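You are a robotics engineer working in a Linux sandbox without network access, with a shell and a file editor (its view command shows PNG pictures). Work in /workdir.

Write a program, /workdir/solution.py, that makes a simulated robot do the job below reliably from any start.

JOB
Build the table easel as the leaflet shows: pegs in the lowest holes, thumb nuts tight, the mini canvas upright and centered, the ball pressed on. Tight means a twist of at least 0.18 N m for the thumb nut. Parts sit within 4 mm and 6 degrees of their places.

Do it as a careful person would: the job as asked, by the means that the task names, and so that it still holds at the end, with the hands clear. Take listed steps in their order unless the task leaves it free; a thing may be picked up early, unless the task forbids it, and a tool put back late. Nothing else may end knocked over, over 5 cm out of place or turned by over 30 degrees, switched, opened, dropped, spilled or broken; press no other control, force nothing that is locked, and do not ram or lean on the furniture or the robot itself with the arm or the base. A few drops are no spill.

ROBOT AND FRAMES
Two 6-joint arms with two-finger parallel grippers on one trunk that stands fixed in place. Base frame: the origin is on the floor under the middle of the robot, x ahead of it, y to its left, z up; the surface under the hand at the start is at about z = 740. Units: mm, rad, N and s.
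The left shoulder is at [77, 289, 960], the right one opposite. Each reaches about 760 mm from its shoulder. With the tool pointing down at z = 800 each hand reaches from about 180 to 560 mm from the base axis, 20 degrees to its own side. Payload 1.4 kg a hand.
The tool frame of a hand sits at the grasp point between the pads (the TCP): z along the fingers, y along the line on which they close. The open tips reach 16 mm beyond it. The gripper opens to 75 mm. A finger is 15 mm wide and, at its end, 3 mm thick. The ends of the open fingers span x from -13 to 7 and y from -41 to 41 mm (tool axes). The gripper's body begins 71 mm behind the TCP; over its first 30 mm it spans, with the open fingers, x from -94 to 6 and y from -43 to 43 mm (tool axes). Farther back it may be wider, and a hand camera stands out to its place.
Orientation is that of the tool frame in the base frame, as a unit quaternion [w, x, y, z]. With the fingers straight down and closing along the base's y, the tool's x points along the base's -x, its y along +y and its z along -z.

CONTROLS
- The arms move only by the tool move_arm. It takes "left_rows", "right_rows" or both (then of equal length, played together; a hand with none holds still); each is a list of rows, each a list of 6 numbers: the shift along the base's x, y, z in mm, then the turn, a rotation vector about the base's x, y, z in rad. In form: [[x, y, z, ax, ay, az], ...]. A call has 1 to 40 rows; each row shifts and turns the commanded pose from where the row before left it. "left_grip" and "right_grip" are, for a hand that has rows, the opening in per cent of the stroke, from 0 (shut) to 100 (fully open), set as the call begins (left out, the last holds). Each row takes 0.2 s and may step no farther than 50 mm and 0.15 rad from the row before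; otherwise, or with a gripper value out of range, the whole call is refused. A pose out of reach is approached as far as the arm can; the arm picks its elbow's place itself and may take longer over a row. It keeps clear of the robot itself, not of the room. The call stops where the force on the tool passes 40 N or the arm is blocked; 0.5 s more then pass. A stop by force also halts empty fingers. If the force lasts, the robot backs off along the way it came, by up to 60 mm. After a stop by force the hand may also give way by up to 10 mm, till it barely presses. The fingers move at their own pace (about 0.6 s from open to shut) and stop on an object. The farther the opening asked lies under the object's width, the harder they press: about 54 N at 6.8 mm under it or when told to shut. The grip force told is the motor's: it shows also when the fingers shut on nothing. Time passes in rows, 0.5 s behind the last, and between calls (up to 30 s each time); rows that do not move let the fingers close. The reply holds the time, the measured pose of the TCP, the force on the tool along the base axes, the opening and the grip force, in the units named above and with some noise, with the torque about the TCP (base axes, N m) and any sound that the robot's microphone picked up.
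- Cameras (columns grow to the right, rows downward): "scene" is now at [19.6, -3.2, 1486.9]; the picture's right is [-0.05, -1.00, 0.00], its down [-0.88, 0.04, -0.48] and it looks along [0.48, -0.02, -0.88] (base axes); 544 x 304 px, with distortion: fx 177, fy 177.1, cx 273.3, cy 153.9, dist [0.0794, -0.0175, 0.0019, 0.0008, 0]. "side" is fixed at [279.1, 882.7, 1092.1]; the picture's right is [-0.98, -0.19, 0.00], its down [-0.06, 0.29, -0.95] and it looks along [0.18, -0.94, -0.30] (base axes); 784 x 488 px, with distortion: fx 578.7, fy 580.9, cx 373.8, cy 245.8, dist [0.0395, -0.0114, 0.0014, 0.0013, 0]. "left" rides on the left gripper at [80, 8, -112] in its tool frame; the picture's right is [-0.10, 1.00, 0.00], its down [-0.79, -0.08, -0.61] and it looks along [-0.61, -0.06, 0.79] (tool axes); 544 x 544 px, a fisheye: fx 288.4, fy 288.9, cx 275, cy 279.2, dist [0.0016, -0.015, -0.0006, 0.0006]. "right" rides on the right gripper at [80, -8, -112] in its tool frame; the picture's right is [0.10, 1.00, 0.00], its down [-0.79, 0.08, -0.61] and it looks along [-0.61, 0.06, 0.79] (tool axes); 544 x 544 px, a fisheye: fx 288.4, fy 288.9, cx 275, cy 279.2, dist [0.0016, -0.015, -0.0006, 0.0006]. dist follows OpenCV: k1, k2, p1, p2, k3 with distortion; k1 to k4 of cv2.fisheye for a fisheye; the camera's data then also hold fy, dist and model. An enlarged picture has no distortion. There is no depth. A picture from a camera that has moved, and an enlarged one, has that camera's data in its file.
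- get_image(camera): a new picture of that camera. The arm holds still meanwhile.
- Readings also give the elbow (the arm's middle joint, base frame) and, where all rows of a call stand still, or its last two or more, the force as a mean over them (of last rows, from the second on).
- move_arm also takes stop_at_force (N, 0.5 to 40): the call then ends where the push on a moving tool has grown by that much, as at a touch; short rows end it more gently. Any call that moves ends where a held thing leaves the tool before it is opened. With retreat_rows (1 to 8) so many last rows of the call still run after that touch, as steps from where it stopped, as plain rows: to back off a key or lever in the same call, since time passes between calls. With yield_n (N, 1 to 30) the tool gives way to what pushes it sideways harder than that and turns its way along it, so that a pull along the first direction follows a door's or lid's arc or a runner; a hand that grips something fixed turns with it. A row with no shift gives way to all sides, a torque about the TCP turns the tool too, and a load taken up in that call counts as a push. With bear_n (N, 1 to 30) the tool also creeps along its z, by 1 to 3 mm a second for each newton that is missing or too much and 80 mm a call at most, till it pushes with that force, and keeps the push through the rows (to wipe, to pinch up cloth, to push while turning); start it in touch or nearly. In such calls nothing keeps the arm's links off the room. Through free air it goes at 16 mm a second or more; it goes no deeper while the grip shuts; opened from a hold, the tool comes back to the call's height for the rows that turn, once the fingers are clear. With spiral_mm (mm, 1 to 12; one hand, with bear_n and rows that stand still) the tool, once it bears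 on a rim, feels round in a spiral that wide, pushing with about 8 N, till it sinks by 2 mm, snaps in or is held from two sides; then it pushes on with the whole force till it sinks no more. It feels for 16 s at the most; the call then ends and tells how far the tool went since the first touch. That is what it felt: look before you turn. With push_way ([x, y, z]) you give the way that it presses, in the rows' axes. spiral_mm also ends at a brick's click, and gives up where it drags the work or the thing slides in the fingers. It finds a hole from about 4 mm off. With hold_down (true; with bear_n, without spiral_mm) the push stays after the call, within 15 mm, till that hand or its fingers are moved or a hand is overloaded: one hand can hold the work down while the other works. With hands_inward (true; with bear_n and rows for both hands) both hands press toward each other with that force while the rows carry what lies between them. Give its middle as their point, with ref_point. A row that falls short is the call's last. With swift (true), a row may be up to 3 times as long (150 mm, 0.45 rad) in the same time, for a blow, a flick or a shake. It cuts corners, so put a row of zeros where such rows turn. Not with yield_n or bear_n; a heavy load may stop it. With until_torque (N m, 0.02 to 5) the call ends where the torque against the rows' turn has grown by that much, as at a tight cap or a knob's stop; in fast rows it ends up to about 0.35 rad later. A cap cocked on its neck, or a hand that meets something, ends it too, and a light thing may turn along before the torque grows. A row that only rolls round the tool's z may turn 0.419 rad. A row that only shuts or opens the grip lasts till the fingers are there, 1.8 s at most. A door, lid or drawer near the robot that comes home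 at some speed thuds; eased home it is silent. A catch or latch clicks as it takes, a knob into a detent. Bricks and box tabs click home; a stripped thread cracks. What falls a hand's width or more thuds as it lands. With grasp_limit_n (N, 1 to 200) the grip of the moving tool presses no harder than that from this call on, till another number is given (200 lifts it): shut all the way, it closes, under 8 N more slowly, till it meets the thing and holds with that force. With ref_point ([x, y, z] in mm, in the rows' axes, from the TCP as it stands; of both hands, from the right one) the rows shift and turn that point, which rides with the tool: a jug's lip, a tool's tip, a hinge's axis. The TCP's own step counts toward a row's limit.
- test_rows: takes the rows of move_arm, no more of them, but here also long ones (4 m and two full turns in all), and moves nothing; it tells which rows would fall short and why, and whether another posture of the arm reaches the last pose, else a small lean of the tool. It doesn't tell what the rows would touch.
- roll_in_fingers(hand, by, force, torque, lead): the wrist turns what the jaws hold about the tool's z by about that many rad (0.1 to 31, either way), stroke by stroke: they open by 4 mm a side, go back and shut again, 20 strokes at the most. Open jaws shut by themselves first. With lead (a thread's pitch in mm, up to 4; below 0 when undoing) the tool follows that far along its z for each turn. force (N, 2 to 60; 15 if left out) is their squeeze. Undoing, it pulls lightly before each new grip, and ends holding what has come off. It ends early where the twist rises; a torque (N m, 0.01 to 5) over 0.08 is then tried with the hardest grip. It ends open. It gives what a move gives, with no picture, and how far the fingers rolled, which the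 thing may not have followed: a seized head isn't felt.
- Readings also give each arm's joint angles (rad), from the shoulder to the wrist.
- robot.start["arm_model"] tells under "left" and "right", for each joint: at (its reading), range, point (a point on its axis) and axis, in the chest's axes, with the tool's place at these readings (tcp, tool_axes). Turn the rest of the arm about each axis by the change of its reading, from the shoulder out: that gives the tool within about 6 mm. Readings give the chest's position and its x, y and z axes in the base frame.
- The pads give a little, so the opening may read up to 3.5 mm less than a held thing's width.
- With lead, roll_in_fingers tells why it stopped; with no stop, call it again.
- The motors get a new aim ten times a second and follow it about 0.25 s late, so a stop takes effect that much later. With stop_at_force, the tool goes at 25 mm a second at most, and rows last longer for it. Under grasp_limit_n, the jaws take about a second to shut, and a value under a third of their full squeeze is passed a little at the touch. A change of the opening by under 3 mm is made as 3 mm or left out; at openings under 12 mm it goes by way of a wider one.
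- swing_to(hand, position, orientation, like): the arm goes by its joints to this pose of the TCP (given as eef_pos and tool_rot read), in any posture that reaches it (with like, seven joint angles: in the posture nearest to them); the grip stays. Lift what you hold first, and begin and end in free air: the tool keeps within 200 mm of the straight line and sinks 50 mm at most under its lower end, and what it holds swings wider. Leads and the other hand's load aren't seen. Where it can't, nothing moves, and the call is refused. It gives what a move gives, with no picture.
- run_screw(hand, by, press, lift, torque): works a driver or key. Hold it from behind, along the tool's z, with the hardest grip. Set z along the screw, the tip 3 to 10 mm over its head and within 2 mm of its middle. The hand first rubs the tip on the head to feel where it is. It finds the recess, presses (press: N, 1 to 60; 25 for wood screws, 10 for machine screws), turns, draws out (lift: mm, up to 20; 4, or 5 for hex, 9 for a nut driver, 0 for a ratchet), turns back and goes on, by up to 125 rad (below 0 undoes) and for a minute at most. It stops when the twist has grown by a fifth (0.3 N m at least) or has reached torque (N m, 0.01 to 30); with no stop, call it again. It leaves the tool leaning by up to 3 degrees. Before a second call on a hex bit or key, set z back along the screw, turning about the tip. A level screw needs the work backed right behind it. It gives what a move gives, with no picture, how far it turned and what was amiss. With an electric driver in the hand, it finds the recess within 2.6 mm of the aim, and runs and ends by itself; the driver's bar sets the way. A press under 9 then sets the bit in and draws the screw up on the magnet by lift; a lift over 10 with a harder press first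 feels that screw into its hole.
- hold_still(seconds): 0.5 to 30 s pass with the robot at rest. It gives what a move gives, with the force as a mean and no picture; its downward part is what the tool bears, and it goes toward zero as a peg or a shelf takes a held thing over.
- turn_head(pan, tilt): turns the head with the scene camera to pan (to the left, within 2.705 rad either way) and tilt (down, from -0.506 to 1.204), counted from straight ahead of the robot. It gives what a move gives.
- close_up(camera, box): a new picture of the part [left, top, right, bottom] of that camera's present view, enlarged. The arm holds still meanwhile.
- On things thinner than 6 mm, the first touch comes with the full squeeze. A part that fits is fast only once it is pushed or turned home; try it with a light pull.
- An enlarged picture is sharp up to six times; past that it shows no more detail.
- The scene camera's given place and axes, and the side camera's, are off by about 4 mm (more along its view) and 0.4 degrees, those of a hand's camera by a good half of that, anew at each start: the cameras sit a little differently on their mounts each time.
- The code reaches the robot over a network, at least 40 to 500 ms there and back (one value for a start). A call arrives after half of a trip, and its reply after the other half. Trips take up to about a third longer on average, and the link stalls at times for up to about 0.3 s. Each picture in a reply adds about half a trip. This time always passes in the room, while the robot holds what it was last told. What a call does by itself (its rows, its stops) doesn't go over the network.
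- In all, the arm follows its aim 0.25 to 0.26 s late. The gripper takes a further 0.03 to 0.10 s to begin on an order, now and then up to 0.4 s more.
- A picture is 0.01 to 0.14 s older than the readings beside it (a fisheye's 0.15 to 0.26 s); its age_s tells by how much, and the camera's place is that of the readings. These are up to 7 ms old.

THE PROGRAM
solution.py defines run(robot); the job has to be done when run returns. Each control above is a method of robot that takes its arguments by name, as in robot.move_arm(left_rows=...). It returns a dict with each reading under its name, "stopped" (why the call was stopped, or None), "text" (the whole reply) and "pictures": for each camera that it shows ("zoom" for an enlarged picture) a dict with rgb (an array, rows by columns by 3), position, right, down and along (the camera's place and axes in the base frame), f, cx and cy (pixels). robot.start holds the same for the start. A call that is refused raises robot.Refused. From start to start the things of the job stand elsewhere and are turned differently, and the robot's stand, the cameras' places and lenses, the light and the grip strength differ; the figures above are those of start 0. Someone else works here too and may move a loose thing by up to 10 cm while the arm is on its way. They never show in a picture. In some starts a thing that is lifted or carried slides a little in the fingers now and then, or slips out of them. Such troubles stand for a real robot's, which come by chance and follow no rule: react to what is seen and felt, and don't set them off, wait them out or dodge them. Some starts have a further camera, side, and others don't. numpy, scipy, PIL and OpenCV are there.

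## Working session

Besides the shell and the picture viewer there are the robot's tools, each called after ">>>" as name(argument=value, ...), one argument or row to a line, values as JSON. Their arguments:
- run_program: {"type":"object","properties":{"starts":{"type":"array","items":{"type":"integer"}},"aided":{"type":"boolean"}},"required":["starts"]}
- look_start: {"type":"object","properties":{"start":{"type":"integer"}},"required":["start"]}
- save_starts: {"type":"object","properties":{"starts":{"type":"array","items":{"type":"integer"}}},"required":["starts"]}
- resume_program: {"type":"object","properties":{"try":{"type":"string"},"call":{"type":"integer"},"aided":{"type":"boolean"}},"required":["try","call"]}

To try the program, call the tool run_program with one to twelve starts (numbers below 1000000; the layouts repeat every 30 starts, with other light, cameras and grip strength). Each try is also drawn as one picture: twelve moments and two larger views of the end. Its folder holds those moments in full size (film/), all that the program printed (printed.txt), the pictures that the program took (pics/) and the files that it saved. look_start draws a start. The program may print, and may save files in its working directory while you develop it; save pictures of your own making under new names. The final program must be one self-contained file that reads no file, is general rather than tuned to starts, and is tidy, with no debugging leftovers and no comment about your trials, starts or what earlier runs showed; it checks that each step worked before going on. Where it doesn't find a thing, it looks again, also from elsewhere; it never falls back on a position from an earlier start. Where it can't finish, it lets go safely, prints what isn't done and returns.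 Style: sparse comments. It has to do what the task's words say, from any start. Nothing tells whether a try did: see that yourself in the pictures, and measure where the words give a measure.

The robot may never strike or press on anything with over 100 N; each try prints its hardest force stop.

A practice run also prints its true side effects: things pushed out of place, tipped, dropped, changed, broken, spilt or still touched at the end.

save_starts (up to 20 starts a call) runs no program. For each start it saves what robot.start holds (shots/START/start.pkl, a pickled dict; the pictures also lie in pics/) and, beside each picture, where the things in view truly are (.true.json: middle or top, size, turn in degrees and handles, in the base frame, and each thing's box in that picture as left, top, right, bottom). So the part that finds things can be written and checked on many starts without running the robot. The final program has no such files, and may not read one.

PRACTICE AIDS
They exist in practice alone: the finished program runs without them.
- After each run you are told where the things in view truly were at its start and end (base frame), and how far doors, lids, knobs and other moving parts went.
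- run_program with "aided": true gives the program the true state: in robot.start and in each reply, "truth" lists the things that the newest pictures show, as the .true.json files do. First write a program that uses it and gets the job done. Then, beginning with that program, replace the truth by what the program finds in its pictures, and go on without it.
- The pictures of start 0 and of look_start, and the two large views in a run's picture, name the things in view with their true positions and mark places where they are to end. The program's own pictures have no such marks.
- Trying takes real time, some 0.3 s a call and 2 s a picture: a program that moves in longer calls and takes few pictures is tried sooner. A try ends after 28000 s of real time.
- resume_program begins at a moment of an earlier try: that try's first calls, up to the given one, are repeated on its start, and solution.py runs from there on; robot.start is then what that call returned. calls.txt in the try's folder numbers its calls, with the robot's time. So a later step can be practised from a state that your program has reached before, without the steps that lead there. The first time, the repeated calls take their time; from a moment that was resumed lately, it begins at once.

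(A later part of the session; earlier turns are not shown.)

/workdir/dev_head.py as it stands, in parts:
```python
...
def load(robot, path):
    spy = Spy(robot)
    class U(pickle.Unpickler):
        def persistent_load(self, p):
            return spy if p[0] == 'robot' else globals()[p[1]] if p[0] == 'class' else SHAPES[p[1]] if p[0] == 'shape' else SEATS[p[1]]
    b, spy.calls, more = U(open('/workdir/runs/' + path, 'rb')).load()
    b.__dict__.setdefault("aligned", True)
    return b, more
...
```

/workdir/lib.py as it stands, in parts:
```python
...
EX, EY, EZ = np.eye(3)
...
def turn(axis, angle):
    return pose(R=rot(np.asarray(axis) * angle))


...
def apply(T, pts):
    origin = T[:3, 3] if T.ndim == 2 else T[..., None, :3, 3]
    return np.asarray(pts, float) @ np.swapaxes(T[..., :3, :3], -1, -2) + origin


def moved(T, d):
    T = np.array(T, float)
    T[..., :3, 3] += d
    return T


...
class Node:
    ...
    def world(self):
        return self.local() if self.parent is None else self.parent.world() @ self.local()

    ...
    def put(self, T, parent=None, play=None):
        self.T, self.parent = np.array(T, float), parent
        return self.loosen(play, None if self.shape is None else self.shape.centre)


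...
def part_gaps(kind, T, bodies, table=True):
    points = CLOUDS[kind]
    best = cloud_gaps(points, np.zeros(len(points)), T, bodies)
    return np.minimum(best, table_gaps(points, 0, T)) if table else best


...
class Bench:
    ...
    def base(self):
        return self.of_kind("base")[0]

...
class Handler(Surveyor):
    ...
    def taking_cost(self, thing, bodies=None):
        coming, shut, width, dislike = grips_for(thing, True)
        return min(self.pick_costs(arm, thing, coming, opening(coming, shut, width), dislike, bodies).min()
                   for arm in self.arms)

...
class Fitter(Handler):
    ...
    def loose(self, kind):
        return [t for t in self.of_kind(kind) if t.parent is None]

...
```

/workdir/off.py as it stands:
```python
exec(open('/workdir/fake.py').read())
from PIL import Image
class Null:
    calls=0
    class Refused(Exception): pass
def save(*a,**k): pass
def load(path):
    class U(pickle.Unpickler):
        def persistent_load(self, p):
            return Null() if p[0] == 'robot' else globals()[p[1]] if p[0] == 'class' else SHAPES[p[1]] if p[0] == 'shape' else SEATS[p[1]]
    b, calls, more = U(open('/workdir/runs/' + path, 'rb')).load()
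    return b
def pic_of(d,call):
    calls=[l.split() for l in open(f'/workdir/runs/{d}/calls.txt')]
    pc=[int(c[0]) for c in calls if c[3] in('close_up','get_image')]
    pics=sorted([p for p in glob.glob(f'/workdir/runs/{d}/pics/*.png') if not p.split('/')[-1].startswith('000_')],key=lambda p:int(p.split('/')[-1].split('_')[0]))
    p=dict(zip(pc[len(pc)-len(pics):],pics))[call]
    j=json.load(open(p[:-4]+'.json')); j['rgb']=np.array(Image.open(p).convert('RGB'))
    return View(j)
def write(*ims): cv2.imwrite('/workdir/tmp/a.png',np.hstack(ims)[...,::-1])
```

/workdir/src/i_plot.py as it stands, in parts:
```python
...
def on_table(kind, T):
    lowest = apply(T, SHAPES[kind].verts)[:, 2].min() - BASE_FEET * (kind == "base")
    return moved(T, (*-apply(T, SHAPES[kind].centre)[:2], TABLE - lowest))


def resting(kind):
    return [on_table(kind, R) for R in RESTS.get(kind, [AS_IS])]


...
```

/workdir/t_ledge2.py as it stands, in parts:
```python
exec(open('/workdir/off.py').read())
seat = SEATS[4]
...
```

View /workdir/runs/092_start3015/film.png

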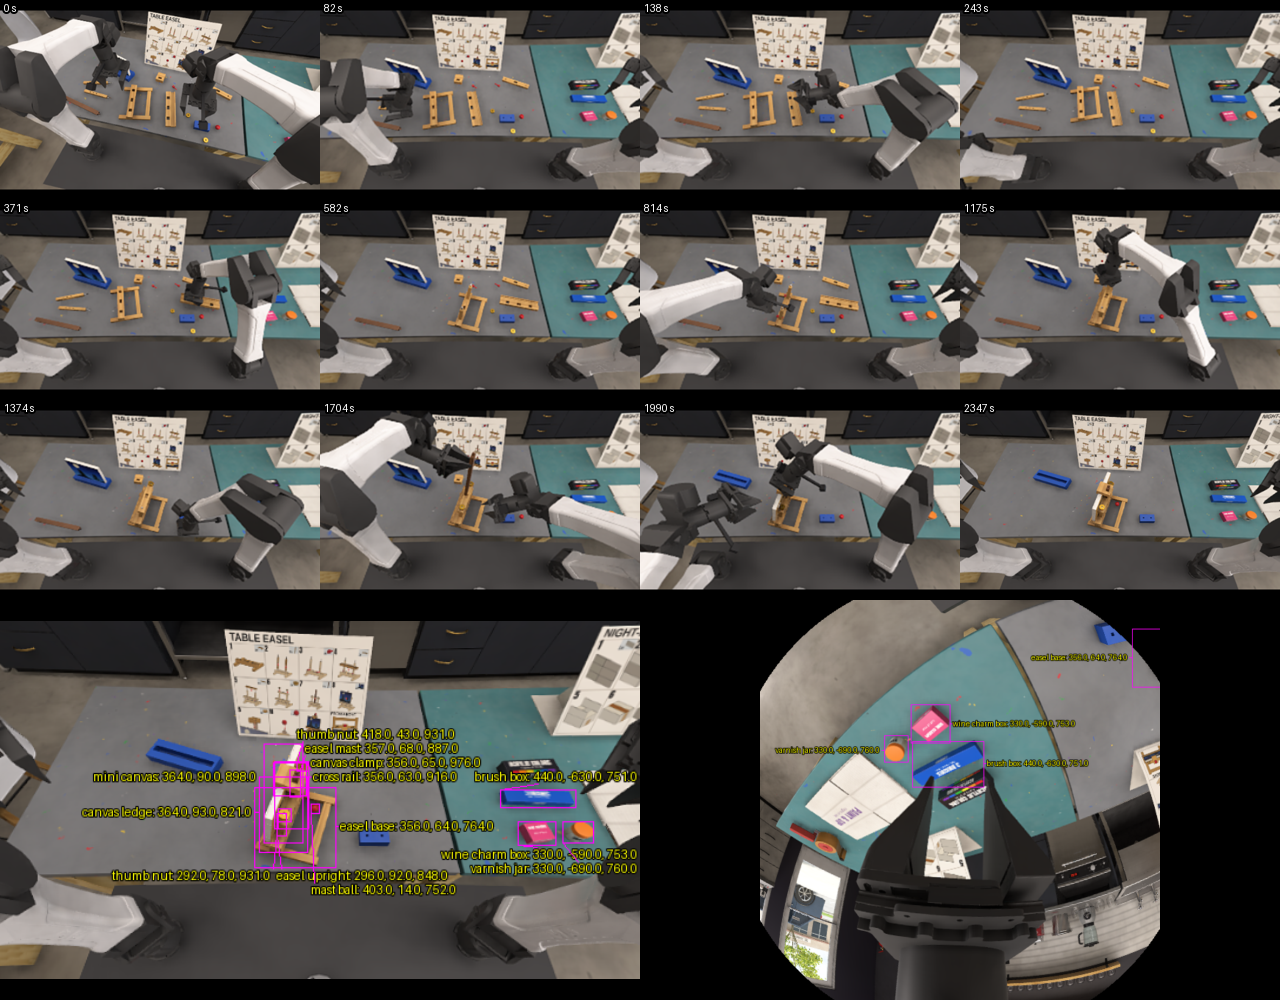

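```bash
cd /workdir && for d in runs/088_start*; do echo "== $d $(grep SITE $d/log.txt | cut -c1-40)"; grep -h "NUDGE\|nudged\|LEAN\|drawn" $d/log.txt | cut -c1-110 | awk '/NUDGE/||/LEAN/||/drawn/{print} /nudged/{n++; if(n%4==2)print}'; grep -h "^CLOCK \(5\|6\|7\|8\|11\|15\) " $d/log.txt | awk '{print $2, $3, "up",$6,$7,"rail",$11,"nuts",$12,$13,"mast",$14,"ball",$17}'; done | head -150; python - <<'E'
import json,glob
p=sorted(glob.glob('/workdir/shots/0/pics/*scene.true.json'))[0]
print(json.load(open(p))['things'][0])
E
```

```text
== runs/088_start336 SITE [481. 100. 740.] 45.0 32.4306484316
  NUDGE 0.0 49.22104768880206 9.035341363165475
  nudged [  0.2  -12.86  -0.19] [-4.05  3.62 -1.36]
  NUDGE 0.0 44.0 7.799999999999997
  nudged [ -0.1  -11.26   1.32] [-6.23  2.71 -2.15]
  LEAN [-0.5   1.75  0.06]
  drawn [ -0.31 -10.02  -0.45] 24.9 [-4.42  2.8  -0.2 ]
  drawn [ 0.54 -3.37 -0.29] 24.9 [-1.57  0.69  1.13]
5 rail up [-1,1,0] [0,1,0] rail [1,0,1] nuts   mast  ball 
6 nut up [0,1,0] [0,0,0] rail [1,0,1] nuts [1,1,1]  mast  ball 
7 nut up [1,1,0] [0,1,0] rail [0,2,1] nuts [1,2,0] [1,2,0] mast  ball 
8 mast up [0,2,0] [0,1,0] rail [1,3,0] nuts [1,4,0] [0,2,0] mast [0,3,0] ball 
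11 ball up [0,1,0] [0,0,0] rail [0,1,1] nuts [1,1,1] [1,0,0] mast [0,2,0] ball [0,4,0]
15 frame up [0,1,0] [0,0,0] rail [0,1,1] nuts [1,1,1] [1,0,1] mast [1,1,0] ball [1,3,-1]
== runs/088_start337 SITE [340.5 100.  740. ] 180.0 23.664512
LEANS base [459.44 180.17 765.88] [0. 0. 1.] 0.0 2
  NUDGE 37.49999999999999 44.00000000000002 7.800000000000004
  nudged [  0.25 -13.01   0.23] [ 2.35 -2.34  1.12]
  NUDGE 119.99999999999999 44.000000000000014 7.800000000000004
  nudged [  0.37 -10.5   -0.08] [-1.79 -5.34 -1.5 ]
  LEAN [ 0.76  2.64 -0.08]
  drawn [ 0.69 -9.38 -0.68] 24.8 [-3.06 -5.49  0.19]
  drawn [ 0.71 -2.27 -0.59] 24.8 [2.96 3.93 3.  ]
5 rail up [0,1,0] [0,1,0] rail [0,2,1] nuts   mast  ball 
6 nut up [0,1,0] [0,1,0] rail [-1,1,1] nuts [0,1,1]  mast  ball 
7 nut up [0,-1,0] [-1,1,0] rail [0,0,1] nuts [0,0,1] [-1,1,1] mast  ball 
8 mast up [0,-1,0] [-1,1,0] rail [0,0,1] nuts [0,0,1] [-1,1,1] mast [0,1,0] ball 
11 ball up [0,-1,0] [-1,1,0] rail [0,0,1] nuts [0,0,1] [-1,1,1] mast [-1,1,0] ball [-1,2,0]
15 frame up [0,0,0] [-1,2,0] rail [0,1,1] nuts [0,1,0] [-1,2,0] mast [0,2,0] ball [0,3,-1]
== runs/088_start338 SITE [329.  25. 740.] 165.0 24.783528456
  NUDGE 105.0 44.000000000000014 7.800000000000004
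  nudged [  1.88 -12.38  -0.29] [-3.11 -3.79 -1.56]
  NUDGE 142.5 44.00000000000002 7.800000000000004
  nudged [  1.49 -10.2    0.98] [-1.62 -4.43 -1.3 ]
  LEAN [0.03 1.17 0.07]
  drawn [ 0.93 -9.76 -0.66] 24.8 [-2.94 -4.54 -0.04]
  drawn [ 0.11 -2.16 -0.4 ] 24.8 [2.43 2.58 3.66]
5 rail up [0,2,0] [0,2,0] rail [0,4,0] nuts   mast  ball 
6 nut up [0,1,0] [0,1,0] rail [-1,2,1] nuts [-1,2,1]  mast  ball 
7 nut up [0,-1,0] [0,1,0] rail [0,0,1] nuts [0,-1,1] [-1,1,1] mast  ball 
8 mast up [0,0,0] [0,1,0] rail [0,1,1] nuts [0,0,1] [0,1,1] mast [0,1,0] ball 
11 ball up [0,0,0] [0,1,0] rail [0,1,1] nuts [0,0,1] [-1,1,1] mast [-1,1,0] ball [-1,2,0]
15 frame up [0,0,0] [0,1,0] rail [0,1,1] nuts [0,0,1] [-1,1,1] mast [-1,1,0] ball [-1,1,-1]
== runs/088_start339 SITE [391.5 125.  740. ] 180.0 29.937796
  NUDGE 37.49999999999999 44.000000000000014 7.800000000000011
  nudged [ -0.12 -12.59  -0.18] [ 1.02 -1.21 -0.29]
  NUDGE 119.99999999999999 44.000000000000014 7.800000000000004
  nudged [ 0.95 -9.35 -0.27] [-3.27 -6.52 -1.93]
  LEAN [1.12 2.48 0.12]
  drawn [ -0.36 -10.07  -0.66] 24.6 [-3.16 -5.38  0.18]
  drawn [-0.45 -3.14 -0.22] 24.6 [3.36 3.02 3.87]
5 rail up [1,2,0] [1,0,0] rail [0,3,1] nuts   mast  ball 
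6 nut up [0,1,0] [1,0,0] rail [0,1,1] nuts [0,0,1]  mast  ball 
7 nut up [0,1,0] [0,0,0] rail [0,0,1] nuts [0,1,1] [-1,1,1] mast  ball 
8 mast up [0,1,0] [0,0,0] rail [0,1,1] nuts [0,1,1] [-1,1,0] mast [0,1,0] ball 
11 ball up [0,0,0] [0,-1,0] rail [0,0,1] nuts [0,0,1] [-1,0,1] mast [-1,1,0] ball [-1,1,0]
15 frame up [0,1,0] [0,0,0] rail [0,1,1] nuts [0,1,0] [-1,1,0] mast [0,1,0] ball [1,2,-1]
== runs/088_start340 SITE [337.5  50.  740. ] 180.0 24.652060
  NUDGE 119.99999999999999 44.000000000000014 7.800000000000011
  nudged [  0.16 -13.42   1.04] [-2.32 -3.65 -1.22]
  NUDGE 112.49999999999999 44.000000000000014 7.800000000000004
  nudged [ -0.9  -10.7    1.29] [-1.69 -3.37 -1.14]
  LEAN [-0.18  0.85  0.08]
  drawn [-0.22 -9.1  -0.27] 24.8 [-2.77 -4.74 -0.93]
  drawn [-0.84 -2.85 -0.43] 24.8 [2.74 2.86 3.97]
5 rail up [-1,0,0] [-1,2,0] rail [-1,2,1] nuts   mast  ball 
6 nut up [-1,0,0] [0,0,0] rail [-1,0,1] nuts [0,0,1]  mast  ball 
7 nut up [0,1,0] [0,1,0] rail [0,1,1] nuts [0,2,1] [0,1,1] mast  ball 
8 mast up [0,1,0] [0,1,0] rail [0,1,1] nuts [0,2,1] [0,1,1] mast [-1,2,0] ball 
11 ball up [0,1,0] [0,1,0] rail [0,1,1] nuts [0,2,1] [0,1,1] mast [0,2,0] ball [0,2,0]
15 frame up [0,1,0] [0,1,0] rail [0,1,1] nuts [0,2,1] [0,1,1] mast [0,2,0] ball [0,2,-1]
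== runs/088_start341 SITE [323.  50. 740.] 165.0 23.479067662
  NUDGE 119.99999999999999 44.000000000000014 7.800000000000004
  nudged [  0.48 -12.65   0.25] [-3.74 -4.2  -1.86]
  NUDGE 135.0 44.00000000000001 7.800000000000004
  nudged [  0.21 -10.66   0.07] [-1.54 -4.35 -1.03]
  LEAN [1.2  3.08 0.12]
  drawn [ 0.75 -9.12 -0.35] 24.7 [-2.16 -3.96  0.24]
  drawn [ 0.25 -2.24 -0.29] 24.7 [2.36 2.63 2.12]
5 rail up [0,2,0] [0,0,0] rail [1,1,1] nuts   mast  ball 
6 nut up [0,1,0] [0,0,0] rail [1,1,1] nuts [0,1,0]  mast  ball 
7 nut up [1,1,0] [1,1,0] rail [1,2,1] nuts [1,2,0] [1,2,0] mast  ball 
8 mast up [1,1,0] [1,1,0] rail [1,1,1] nuts [1,0,1] [0,1,1] mast [0,2,0] ball 
11 ball up [1,1,0] [0,1,0] rail [1,1,1] nuts [0,0,1] [0,1,1] mast [1,1,0] ball [2,2,0]
15 frame up [1,1,0] [1,1,0] rail [1,1,1] nuts [0,0,0] [0,1,1] mast [1,2,0] ball [2,2,-1]
== runs/088_start342 SITE [352.  25. 740.] 165.0 30.127255993
  NUDGE 112.49999999999999 44.000000000000014 7.800000000000004
  nudged [  0.49 -12.44  -0.66] [ 0.02 -0.97  0.  ]
  NUDGE 135.0 44.00000000000001 7.800000000000004
  nudged [  0.63 -10.71   0.34] [-2.15 -4.55 -1.17]
  LEAN [-0.54  2.08  0.11]
  drawn [ 0.46 -9.03 -0.32] 24.8 [-3.06 -4.62 -0.34]
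  drawn [ 0.47 -1.4  -0.06] 24.8 [3.42 3.22 3.3 ]
5 rail up [-1,1,0] [0,1,0] rail [-1,2,1] nuts   mast  ball 
6 nut up [0,1,0] [0,1,0] rail [0,3,1] nuts [0,2,1]  mast  ball 
7 nut up [0,-1,0] [0,0,0] rail [0,0,1] nuts [0,-1,1] [0,0,1] mast  ball 
8 mast up [0,0,0] [-1,1,0] rail [0,1,1] nuts [0,0,1] [-1,1,1] mast [0,2,0] ball 
11 ball up [0,0,0] [-1,1,0] rail [-1,1,1] nuts [0,0,1] [-1,2,1] mast [-1,1,0] ball [-2,3,0]
15 frame up [0,0,0] [-1,1,0] rail [-1,1,1] nuts [0,0,1] [-1,2,1] mast [-1,1,0] ball [-2,2,-1]
== runs/088_start343 SITE [410. -50. 740.] 165.0 27.825157005
  NUDGE 112.49999999999999 44.000000000000014 7.800000000000004
  nudged [ -1.14 -13.17   1.  ] [-4.78 -3.23 -1.73]
  NUDGE 127.49999999999999 44.000000000000014 7.800000000000004
  nudged [ 0.56 -8.93  0.73] [-2.15 -3.08 -1.51]
  LEAN [0.05 1.25 0.03]
  drawn [ 0.6  -9.85 -0.31] 24.8 [-3.4  -3.5  -0.77]
  drawn [-0.63 -1.76 -0.32] 24.8 [3.14 2.08 3.98]
5 rail up [0,1,0] [0,1,0] rail [-1,2,1] nuts   mast  ball 
6 nut up [0,1,0] [0,1,0] rail [0,2,1] nuts [1,1,1]  mast  ball 
7 nut up [0,1,0] [0,1,0] rail [1,1,1] nuts [0,1,1] [0,1,1] mast  ball 
8 mast up [0,1,0] [0,1,0] rail [1,1,1] nuts [0,1,1] [0,1,1] mast [0,1,0] ball 
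11 ball up [0,1,0] [0,1,0] rail [1,1,1] nuts [0,1,1] [0,1,1] mast [0,1,0] ball [-1,2,0]
15 frame up [0,1,0] [0,1,0] rail [1,1,1] nuts [0,1,1] [0,1,1] mast [0,1,0] ball [-1,3,-1]
== runs/088_start344 SITE [369.5   0.  740. ] 165.0 18.899896
  NUDGE 105.0 44.000000000000014 7.800000000000004
  nudged [  0.8  -11.96   0.72] [-3.2  -3.16 -1.18]
  NUDGE 142.5 44.00000000000002 7.800000000000004
  nudged [  0.2  -10.04   0.09] [-2.28 -3.44 -0.81]
  LEAN [0.75 3.02 0.09]
  drawn [ 0.6  -8.41  0.54] 25.0 [-2.75 -3.88 -0.1 ]
  drawn [-0.41 -2.75  0.3 ] 25.0 [1.99 2.13 3.97]
5 rail up [0,0,0] [-1,2,0] rail [0,2,1] nuts   mast  ball 
6 nut up [1,0,0] [1,0,0] rail [0,1,1] nuts [1,0,1]  mast  ball 
7 nut up [1,0,0] [0,1,0] rail [1,1,1] nuts [1,0,1] [0,1,1] mast  ball 
8 mast up [1,-1,0] [0,1,0] rail [1,1,1] nuts [1,-1,1] [-1,1,1] mast [0,2,0] ball 
11 ball up [1,0,0] [0,1,0] rail [1,1,1] nuts [1,0,1] [0,1,1] mast [0,2,0] ball [0,4,0]
15 frame up [1,0,0] [0,1,0] rail [1,1,1] nuts [1,0,1] [0,2,1] mast [1,2,0] ball [0,3,-1]
== runs/088_start345 SITE [357.5  50.  740. ] 165.0 26.478688
  NUDGE 127.49999999999999 44.000000000000014 7.800000000000004
  nudged [  0.49 -12.54   0.22] [-3.63 -4.05 -1.38]
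  NUDGE 142.5 44.00000000000002 7.800000000000004
  nudged [ 0.75 -9.66  0.25] [-1.96 -4.73 -1.19]
  LEAN [0.43 2.31 0.24]
  drawn [ 0.61 -8.54 -0.49] 24.0 [-2.57 -4.67  0.04]
  drawn [ 0.33 -2.48 -0.05] 24.0 [2.48 1.96 4.77]
5 rail up [0,0,0] [0,1,0] rail [-1,0,1] nuts   mast  ball 
6 nut up [-1,1,0] [0,1,0] rail [0,1,1] nuts [0,1,1]  mast  ball 
7 nut up [0,0,0] [0,0,0] rail [0,0,1] nuts [0,0,1] [0,0,1] mast  ball 
8 mast up [0,0,0] [0,0,0] rail [0,1,1] nuts [0,0,1] [0,0,1] mast [0,1,0] ball 
11 ball up [0,0,0] [0,0,0] rail [0,0,1] nuts [0,0,1] [0,0,1] mast [0,1,0] ball [1,2,0]
15 frame up [0,0,0] [0,0,0] rail [0,0,1] nuts [0,0,1] [0,0,1] mast [0,1,0] ball [1,1,-1]
{'name': 'easel base', 'centre': [558.0, 5.0, 764.0], 'size': [210.0, 175.0, 48.0], 'yaw': 171.0, 'tilt': 0, 'foot_top_z': [740.0, 788.0], 'box': [251, 108, 285, 150]}
```

```bash
cd /workdir && cat > t_frame.py <<'E'
exec(open('/workdir/off.py').read())
rng = np.random.default_rng(1)
for path, kind in (('088_start345/state_11.pkl', 'ball'), ('088_start336/state_11.pkl', 'ball'), ('088_start345/state_7.pkl', 'nut'), ('088_start345/state_3.pkl', 'peg')):
    b = load(path); th = b.loose(kind)[0]; B = b.base().world(); t = time.time()
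    print(path, kind)
    for y in (44, 36, 20, 0):
        row = []
        for x in (-69, -58, -30, 0, 30, 58, 69):
            rests = resting(kind); R = rests[rng.integers(len(rests))] if kind != 'ball' else on_table('ball', turn(EX, rng.uniform(1, 3)))
            R = turn(EZ, rng.uniform(0, 6.3)) @ R
            p = apply(B, (x, y, 0)); c = apply(R, th.shape.centre)
            th.put(moved(R, (p[0] - c[0], p[1] - c[1], 0)))
            row.append('   ##' if part_gaps(kind, th.world()[None], [b.base()], False)[0] < -0.5 else f'{min(99, b.taking_cost(th)):5.0f}')
        print(y, *row)
    print('time', round(time.time() - t))
E
python t_frame.py; sed -n '/def examine/,/^def \|^class /p' src/j_survey.py | head -75; grep -n "def resting" -A16 src/i_plot.py; grep -n "def upset" -A4 src/*.py;  grep -n "def laid_flat" -A8 src/*.py
```

```text
088_start345/state_11.pkl ball
44    99    99     5     5    10    99    99
36    99    99    99     9     6    99    99
20    99    99    99    99    99    99    99
0    ##    ##    ##    ##    ##    ##    ##
time 30
088_start336/state_11.pkl ball
44    99    99    99    99     9    99    99
36    99    99     5    99    99    99    99
20    99    99    99     3    10    99    12
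0    ##    ##    ##    ##    ##    ##    99
time 26
088_start345/state_7.pkl nut
44    99    99    12    99    99    99    99
36    99    99    99     7     5    99    99
20    99    99     8     7    11    99    99
0    ##    ##    ##    ##    99    99    99
time 82
088_start345/state_3.pkl peg
44     8    99     4    ##     4    99     7
36     6     8     5     8     4     4     5
20     8     5     1     1     1    99    99
0    99     3    99    10     2     7    99
time 18
    def examine(self, thing):
        """Looks from several sides at a small part that has fallen, till it is plain how it has come to rest."""
        if thing.kind == "ball":
            return self.find_bore(thing)
        sides, evidence = [-EZ], 0
        rivals = [turn(EZ, a * DEG) @ T for T in resting(thing.kind) for a in range(0, 360, 30)]
        while len(sides) < 6:
            arm, centre = self.new_side(thing, sides), middle(thing)
            view, tallies, poses = arm.snap(centre + (thing.shape.radius + 25) * OCTAHEDRON), [], []
            for T in rivals:
                arm.loosen()
                thing.put(moved(T, centre * (1, 1, 0)), play=lying_play(T, 5, 12))
                self.fit([view], [thing], 14, 2)
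                fit = self.fit([view], [thing], 4, 2)
                tallies.append(fit.tally(thing) + fit.tally(thing, 26))
                poses.append(thing.world())
            found, expected = np.transpose(tallies)
            score = (2 * found - expected) / (found.max() + 8)
            evidence = evidence + score
            best = poses[evidence.argmax()]
            others = [e for e, T in zip(evidence, poses) if not alike(thing.kind, T, best)]
            log("examine", thing.kind, sides[-1], evidence.argmax(), score.reshape(-1, 12).max(1), evidence.max() - max(others))
            thing.put(best, play=lying_play(best, 3, 3))
            if score.max() < 0.3:
                thing.doubted = True
                raise Trouble(f"the {thing.kind} isn't where it was")
            if len(sides) > 2 and evidence.max() > max(others) + 0.15:
                break
        thing.fallen = False

    def find_bore(self, ball):
        """Looks round a fallen ball for the dark spot of its hole; where none shows, the ball stands on it."""
        sides, darkest, R = [-EZ], 0.08, AS_IS
        turns = Rotation.random(6000, self.rng).as_matrix()
        ring = np.array([rot(EZ * a) @ EX for a in np.arange(12) * math.pi / 6])
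        while len(sides) < 8 and darkest < 0.5:
            arm = self.new_side(ball, sides)
            view, C = arm.snap(middle(ball) + 38 * OCTAHEDRON), arm.lens.world()
            red, green, blue = cv2.GaussianBlur(view.smooth, (5, 5), 0).transpose(2, 0, 1)
            labels = ndimage.label(ndimage.binary_fill_holes((red > 1.6 * green + 6) & (green < 1.5 * blue + 10)))[0]
            areas = np.bincount(labels.ravel())[1:]
            if areas.max(initial=0) < 300:
                ball.doubted = True
                raise Trouble("the ball isn't where it was")
            patch = labels == 1 + areas.argmax()
            ray = unit(C[:3, :3] @ view.rays(np.argwhere(patch)[:, ::-1]).mean(0))
            centre, facing = C[:3, 3] + ray * (TABLE + 12.5 - C[2, 3]) / ray[2], turns[turns[:, :, 2] @ ray > 0.3]
            circles = [apply(inv(C), centre + (r * ring - 10 * EZ) @ facing.transpose(0, 2, 1)) for r in (2.5, 5.8)]
            hole, face = (ndimage.map_coordinates(red * patch, view.pixels(c).T[::-1], order=1) + 5 for c in circles)
            contrast = np.log(np.sort(face, 0)[2] / hole.mean(0))
            log("examine ball", sides[-1], round(contrast.max(), 2), facing[contrast.argmax()][:, 2], centre)
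            if contrast.max() > darkest:
                darkest, R = contrast.max(), pose(R=facing[contrast.argmax()])
            T = on_table("ball", R)
            T = moved(T, (centre - apply(T, 10 * EZ)) * (1, 1, 0))
            ball.put(T, play=lying_play(T, 3, 3))
        ball.fallen = False


def in_view(C, points, bodies, cone):
26:def resting(kind):
27-    return [on_table(kind, R) for R in RESTS.get(kind, [AS_IS])]
28-
29-
30-def laid_flat(kind, T):
31-    """The nearest pose in which a part lies on the table."""
32-    if kind not in FLAT_SIDED:
33-        return T
34-    shape = SHAPES[kind]
35-    ups = T[:3, :3].T[shape.high - shape.low < 160]
36-    up = max([*ups, *-ups], key=lambda u: u[2])
37-    level = pose(R=rot(np.cross(up, EZ) / np.sinc(math.acos(min(1, up[2])) / math.pi)))
38-    return moved(on_table(kind, level @ T), apply(T, shape.centre) * (1, 1, 0))
39-
40-
41-def unevenness(kind, T):
42-    return norm(apply(T - laid_flat(kind, T), SHAPES[kind].verts), axis=1).max()
src/l_mate.py:376:def upset(thing):
src/l_mate.py-377-    return abs(thing.world()[2, 2] - resting(thing.kind)[0][2, 2]) > 0.2
src/l_mate.py-378-
src/l_mate.py-379-
src/l_mate.py-380-def seen_share(C, points, bodies, limbs):
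src/i_plot.py:30:def laid_flat(kind, T):
src/i_plot.py-31-    """The nearest pose in which a part lies on the table."""
src/i_plot.py-32-    if kind not in FLAT_SIDED:
src/i_plot.py-33-        return T
src/i_plot.py-34-    shape = SHAPES[kind]
src/i_plot.py-35-    ups = T[:3, :3].T[shape.high - shape.low < 160]
src/i_plot.py-36-    up = max([*ups, *-ups], key=lambda u: u[2])
src/i_plot.py-37-    level = pose(R=rot(np.cross(up, EZ) / np.sinc(math.acos(min(1, up[2])) / math.pi)))
src/i_plot.py-38-    return moved(on_table(kind, level @ T), apply(T, shape.centre) * (1, 1, 0))
```

```bash
cd /workdir && sed -n '/def guide/,/def sight/p' src/l_mate.py | head -120; sed -n '/def find_seated/,/def inspect/p' src/l_mate.py; sed -n 102,112p src/k_handle.py; grep -n "opening(" src/*.py
```

```text
    def guide(self, seat):
        """The beam's frame as the parts that carry this seat hand it on."""
        def via(kind, side=0):
            host = next(s for s in self.seated if s.kind == kind and s.side == side)
            return self.seated[host].world() @ inv(host.poses[0])

        beam = self.beam()
        if seat.kind == "peg":
            return via("upright", seat.side)
        if seat.kind == "nut":
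            T = via("upright", seat.side)
            to_hole = apply(inv(T) @ via("rail"), seat.lead) - seat.lead
            return T @ shift(*to_hole - np.clip(to_hole, -0.6, 0.6) * (1, 1, 0))
        if seat.kind in ("ledge", "rail"):
            z = seat.lead[2] + seat.mouths[0]
            a, b = (apply(via("upright", i), (x, 0, z)) for i, x in enumerate((-SOCKET_X, SOCKET_X)))
            up, splay = unit((a + b) / 2 - beam[:3, 3]), norm(b - a) / 2 - SOCKET_X
            return frame((a + b) / 2 - z * up, up, np.cross(up, b - a)) @ shift(np.sign(seat.lead[0]) * splay)
        if seat.kind == "mast":
            return frame(beam[:3, 3], apply(via("rail"), (0, 0, 135)) - beam[:3, 3], beam[:3, 1])
        if seat.kind == "canvas":
            return beam @ shift(*(apply(inv(beam) @ via("ledge"), seat.lead) - seat.lead) * (0.5, 1, 1))
        return beam if seat.kind == "upright" else via("mast")

    def way_out(self, seat):
        return self.guide(seat)[:3, :3] @ seat.out

    def tool_at(self, arm, seat, P, height, aside=np.zeros(3)):
        return self.guide(seat) @ moved(P, seat.out * height + aside) @ inv(arm.held.local())

    def offset(self, thing, seat, P):
        """How far the part's leading point is from its seat, and the part's turn, in the beam's axes."""
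        now = inv(self.guide(seat)) @ thing.world() @ inv(P)
        return np.r_[apply(now, seat.lead) - seat.lead, rotvec(now[:3, :3])]

    def height(self, seat):
        return self.offset(self.seated[seat], seat, seat.poses[0])[:3] @ seat.out

    def settle(self, seat, height=None, reach=0):
        """Hangs a seated part on the base with the play of its joint; a given height is only a guess."""
        thing, base, P = self.seated[seat], self.base(), seat.poses[0]
        play, seen = np.array(seat.play, float), inv(base.world()) @ thing.world()
        if height is not None:
            play[2] = 3
        if seat.kind == "canvas":
            P, play[0] = moved(P, self.offset(thing, seat, P)[0] * EX), max(play[0], reach / 3)
        thing.put(inv(base.world()) @ self.guide(seat) @ moved(P, seat.out * (height or 0)), base)
        thing.loosen(play, apply(inv(P), seat.lead)).start_at(seen)
        thing.x[2] *= height is None

    def find_vantage(self, eye, space, spot, line_of_sight, groups, screens, limbs, span):
        """Brings a hand's camera to where it sees each group of parts around a spot, across a line of sight."""
        q = self.viewpoints(eye, spot, 4000, 190, 330, 0.5)
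        if not len(q):
            return False
        C = eye.links(q)[2] @ eye.lens.T
        rays = spot - C[:, :3, 3]
        far = norm(rays, axis=1)
        merit = norm(np.cross(rays, line_of_sight), axis=1) / far - far / 600 - 0.05 * np.abs(q - eye.q).max(1)
        order = np.argsort(-merit)[:400]
        order = order[space.gaps(q[order]) > 28][:60]
        marks = [np.vstack([apply(T, CLOUDS[kind]) for kind, T in group]) for group in groups]
        marks = [m[np.argsort(np.maximum(norm(m - spot, axis=1), 2 * span * self.rng.uniform(size=len(m))))[:50]]
                 for m in marks]
        for i in order:
            own_fingers = Node(C[i] @ inv(eye.lens.T), shape=eye.fingers.shape)
            shares = [seen_share(C[i], m, screens + [own_fingers], limbs) for m in marks]
            merit[i] += 4 * min(0.4, *shares) + sum(shares) / 2
        for i in sorted(order, key=lambda i: -merit[i])[:4]:
            corners = self.space(eye).route(q[i], 22, 150)
            if corners:
                eye.follow(corners)
                log("eye", len(q), len(order), round(merit[i], 2), round(far[i]), rays[i] / far[i], line_of_sight)
                return True
        return False

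    def easel(self):
        return [self.base(), *self.seated.values()]

    def post_eye(self, arm, seat, P, height):
        """Lets the other hand's camera watch the joint from aside."""
        eye, thing = self.other(arm), arm.held
        spot = apply(self.guide(seat), seat.lead + seat.out * height)
        tools = np.array([self.tool_at(arm, seat, P, h) for h in np.linspace(0, seat.travel + 20, 4)])
        at_work = self.tool_at(arm, seat, P, height + 4)
        stand_ins = [Node(T @ thing.local(), shape=thing.shape) for T in (*tools, at_work)]
        others = [t for t in self.things if t is not thing]
        space = Space(eye, arm, others + stand_ins + self.fixtures, eye.gap, other_q=arm.joints(tools)[0])
        groups = [[(thing.kind, stand_ins[-1].T)], [(t.kind, t.world()) for t in self.easel()]]
        screens = others + stand_ins[-1:] + [Node(at_work, shape=s) for s in (arm.fingers.shape, HAND_BODY)]
        limbs = limb_balls(arm, *arm.links(arm.joints(at_work[None])[0])[:2])[0]
        line_of_sight = unit(spot - (at_work @ arm.lens.T)[:3, 3])
        found = self.find_vantage(eye, space, spot, line_of_sight, groups, screens, limbs, seat.span)
        self.eye = eye if found else None

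    def dismiss_eye(self):
        if self.eye:
            self.park(self.eye)
        self.eye = None

    def watch(self, arm, seat, thing, height, reach, rivals=(), support=0.45):
        """Measures the part against the easel with the hands' cameras; rivals are other heights that it may be at."""
        def refit(guess):
            self.settle(seat, guess)
            return self.fit(views, targets, 3, 2)

        spot, arms = apply(self.guide(seat), seat.lead + seat.out * height), [a for a in (arm, self.eye) if a]
        wanted = np.r_[spot + max(62, seat.span + 5) * OCTAHEDRON, middle(thing) + max(20, seat.span) * OCTAHEDRON]
        details = [spot + x * self.beam()[:3, 0] + 45 * OCTAHEDRON for x in seat.details]
        views, base = [a.snap(points) for a in arms for points in (wanted, *details)], self.base()
        before = [(t, t.local()) for t in (thing, *self.easel())]
        base.put(base.local(), play=lying_play(base.local(), reach / 3, reach / 6))
        for s, t in self.seated.items():
            if s in self.steady:
                t.loosen()
            else:
                self.settle(s, *((self.height(s), reach) if t is thing else ()))
        if thing is arm.held:
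            self.hold(arm, thing.local(), reach / 6, reach / 2 if seat.kind == "canvas" and self.eye else 0)
        targets = list(dict.fromkeys([thing, *self.easel()]))
    def find_seated(self, arm, seat, rivals=()):
        thing = self.seated[seat]
        watch = partial(self.watch, arm, seat, thing, seat.tell, rivals=rivals)
        if not (watch(6) or watch(16, support=0)):
            thing.doubted = True
            raise Trouble(f"the {thing.kind} isn't to be seen in its place")
        log(" seated", self.offset(thing, seat, seat.poses[0]) / MM_DEG)

    def inspect(self, seat):
        return spots, strain(clear, FAR, 10) / 2

    def look_at(self, arm, thing, reach, either_way=False):
        """Finds a lying part exactly; with either_way it may also lie end for end."""
        T, centre = thing.world(), middle(thing)
        view = arm.snap(centre + (thing.shape.radius + reach + 8) * OCTAHEDRON)
        rivals = [T, shift(*centre) @ turn(EZ, math.pi) @ shift(*-centre) @ T][:1 + either_way]
        likeness = []
        for rival in rivals + [None]:
            if rival is None:
                best = int(np.argmax(likeness))
src/k_handle.py:19:def opening(coming, shut, width):
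src/k_handle.py:30:        self.gap = float(opening(coming, shut, width))
src/k_handle.py:81:        return min(self.pick_costs(arm, thing, coming, opening(coming, shut, width), dislike, bodies).min()
src/k_handle.py:377:            at_best = self.pick_costs(arm, thing, coming, opening(coming, shut, width), dislike + there.min(0))
src/l_mate.py:305:            cost = self.pick_costs(arm, thing, coming, opening(coming, shut, width), cost)
src/m_site.py:20:        taking = np.array([self.pick_costs(a, thing, coming, opening(coming, shut, width), dislike) for a in self.arms])
```

```bash
cd /workdir && cmp solution.py old/final_4.py && echo same && wc -l solution.py && ls src && cat ends.py | head -80 && ls tmp | tail -20
```

```text
same
3068 solution.py
a_geom.py
b_kin.py
c_cam.py
d_shape.py
e_parts.py
f_fit.py
g_arm.py
h_plan.py
i_grips.py
i_plot.py
j_bench.py
j_survey.py
k_handle.py
l_mate.py
l_nut.py
m_site.py
n_build.py
"""ends.py file : offsets of the parts from their seats, in the beam's axes, from pasted 'truly at the end' lines."""
import re, sys, numpy as np, importlib.util
spec = importlib.util.spec_from_file_location('sol', 'old/final_2.py'); S = importlib.util.module_from_spec(spec); spec.loader.exec_module(S)
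names = dict(upright='easel upright', peg='ledge peg', ledge='canvas ledge', rail='cross rail', nut='thumb nut', mast='easel mast', canvas='mini canvas', clamp='canvas clamp', ball='mast ball')
for l in open(sys.argv[1]):
    if not l.strip(): continue
    tag, rest = l.split(':', 1)
    items = [(n.strip(), np.array(eval(p)), float(a)) for n, p, a in re.findall(r'([a-z ]+) (\[[^\]]*\]) (-?[\d.]+)', rest)]
    b = next(i for i in items if i[0] == 'easel base')
    ups = [i[1] for i in items if i[0] == 'easel upright']
    yaw = np.radians(b[2])
    W = S.shift(b[1][0], b[1][1], 740) @ S.turn(S.EZ, yaw) @ S.BEAM
    out, worst = [], 0
    for s in S.SEATS:
        sh = S.new_thing(s.kind, np.eye(4)).shape
        v = S.apply(W @ s.poses[0], sh.verts)
        mid = S.apply(W @ s.poses[0], [(sh.low + sh.high) / 2])[0]
        got = min((i[1] for i in items if i[0] == names[s.kind]), key=lambda p: np.linalg.norm(p - mid))
        d = W[:3, :3].T @ (got - mid)
        out.append(f'{s.kind[:4]} {np.linalg.norm(d):.1f}({d[0]:.0f},{d[1]:.0f},{d[2]:.0f})'); worst = max(worst, np.linalg.norm(d))
    print(tag, f'worst {worst:.1f} |', ' '.join(out))
r_t78_1.jpg
r_t82_1.jpg
r_t83_1.jpg
r_t83_2.jpg
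r_t84_1.jpg
r_t88_1.jpg
r_t91_1.jpg
r_t92_1.jpg
rep0.txt
rep1.txt
s1.txt
s2.txt
study.pkl
study2.pkl
t.py
t1.py
t2.py
t3.py
t4.py
x15.py
```

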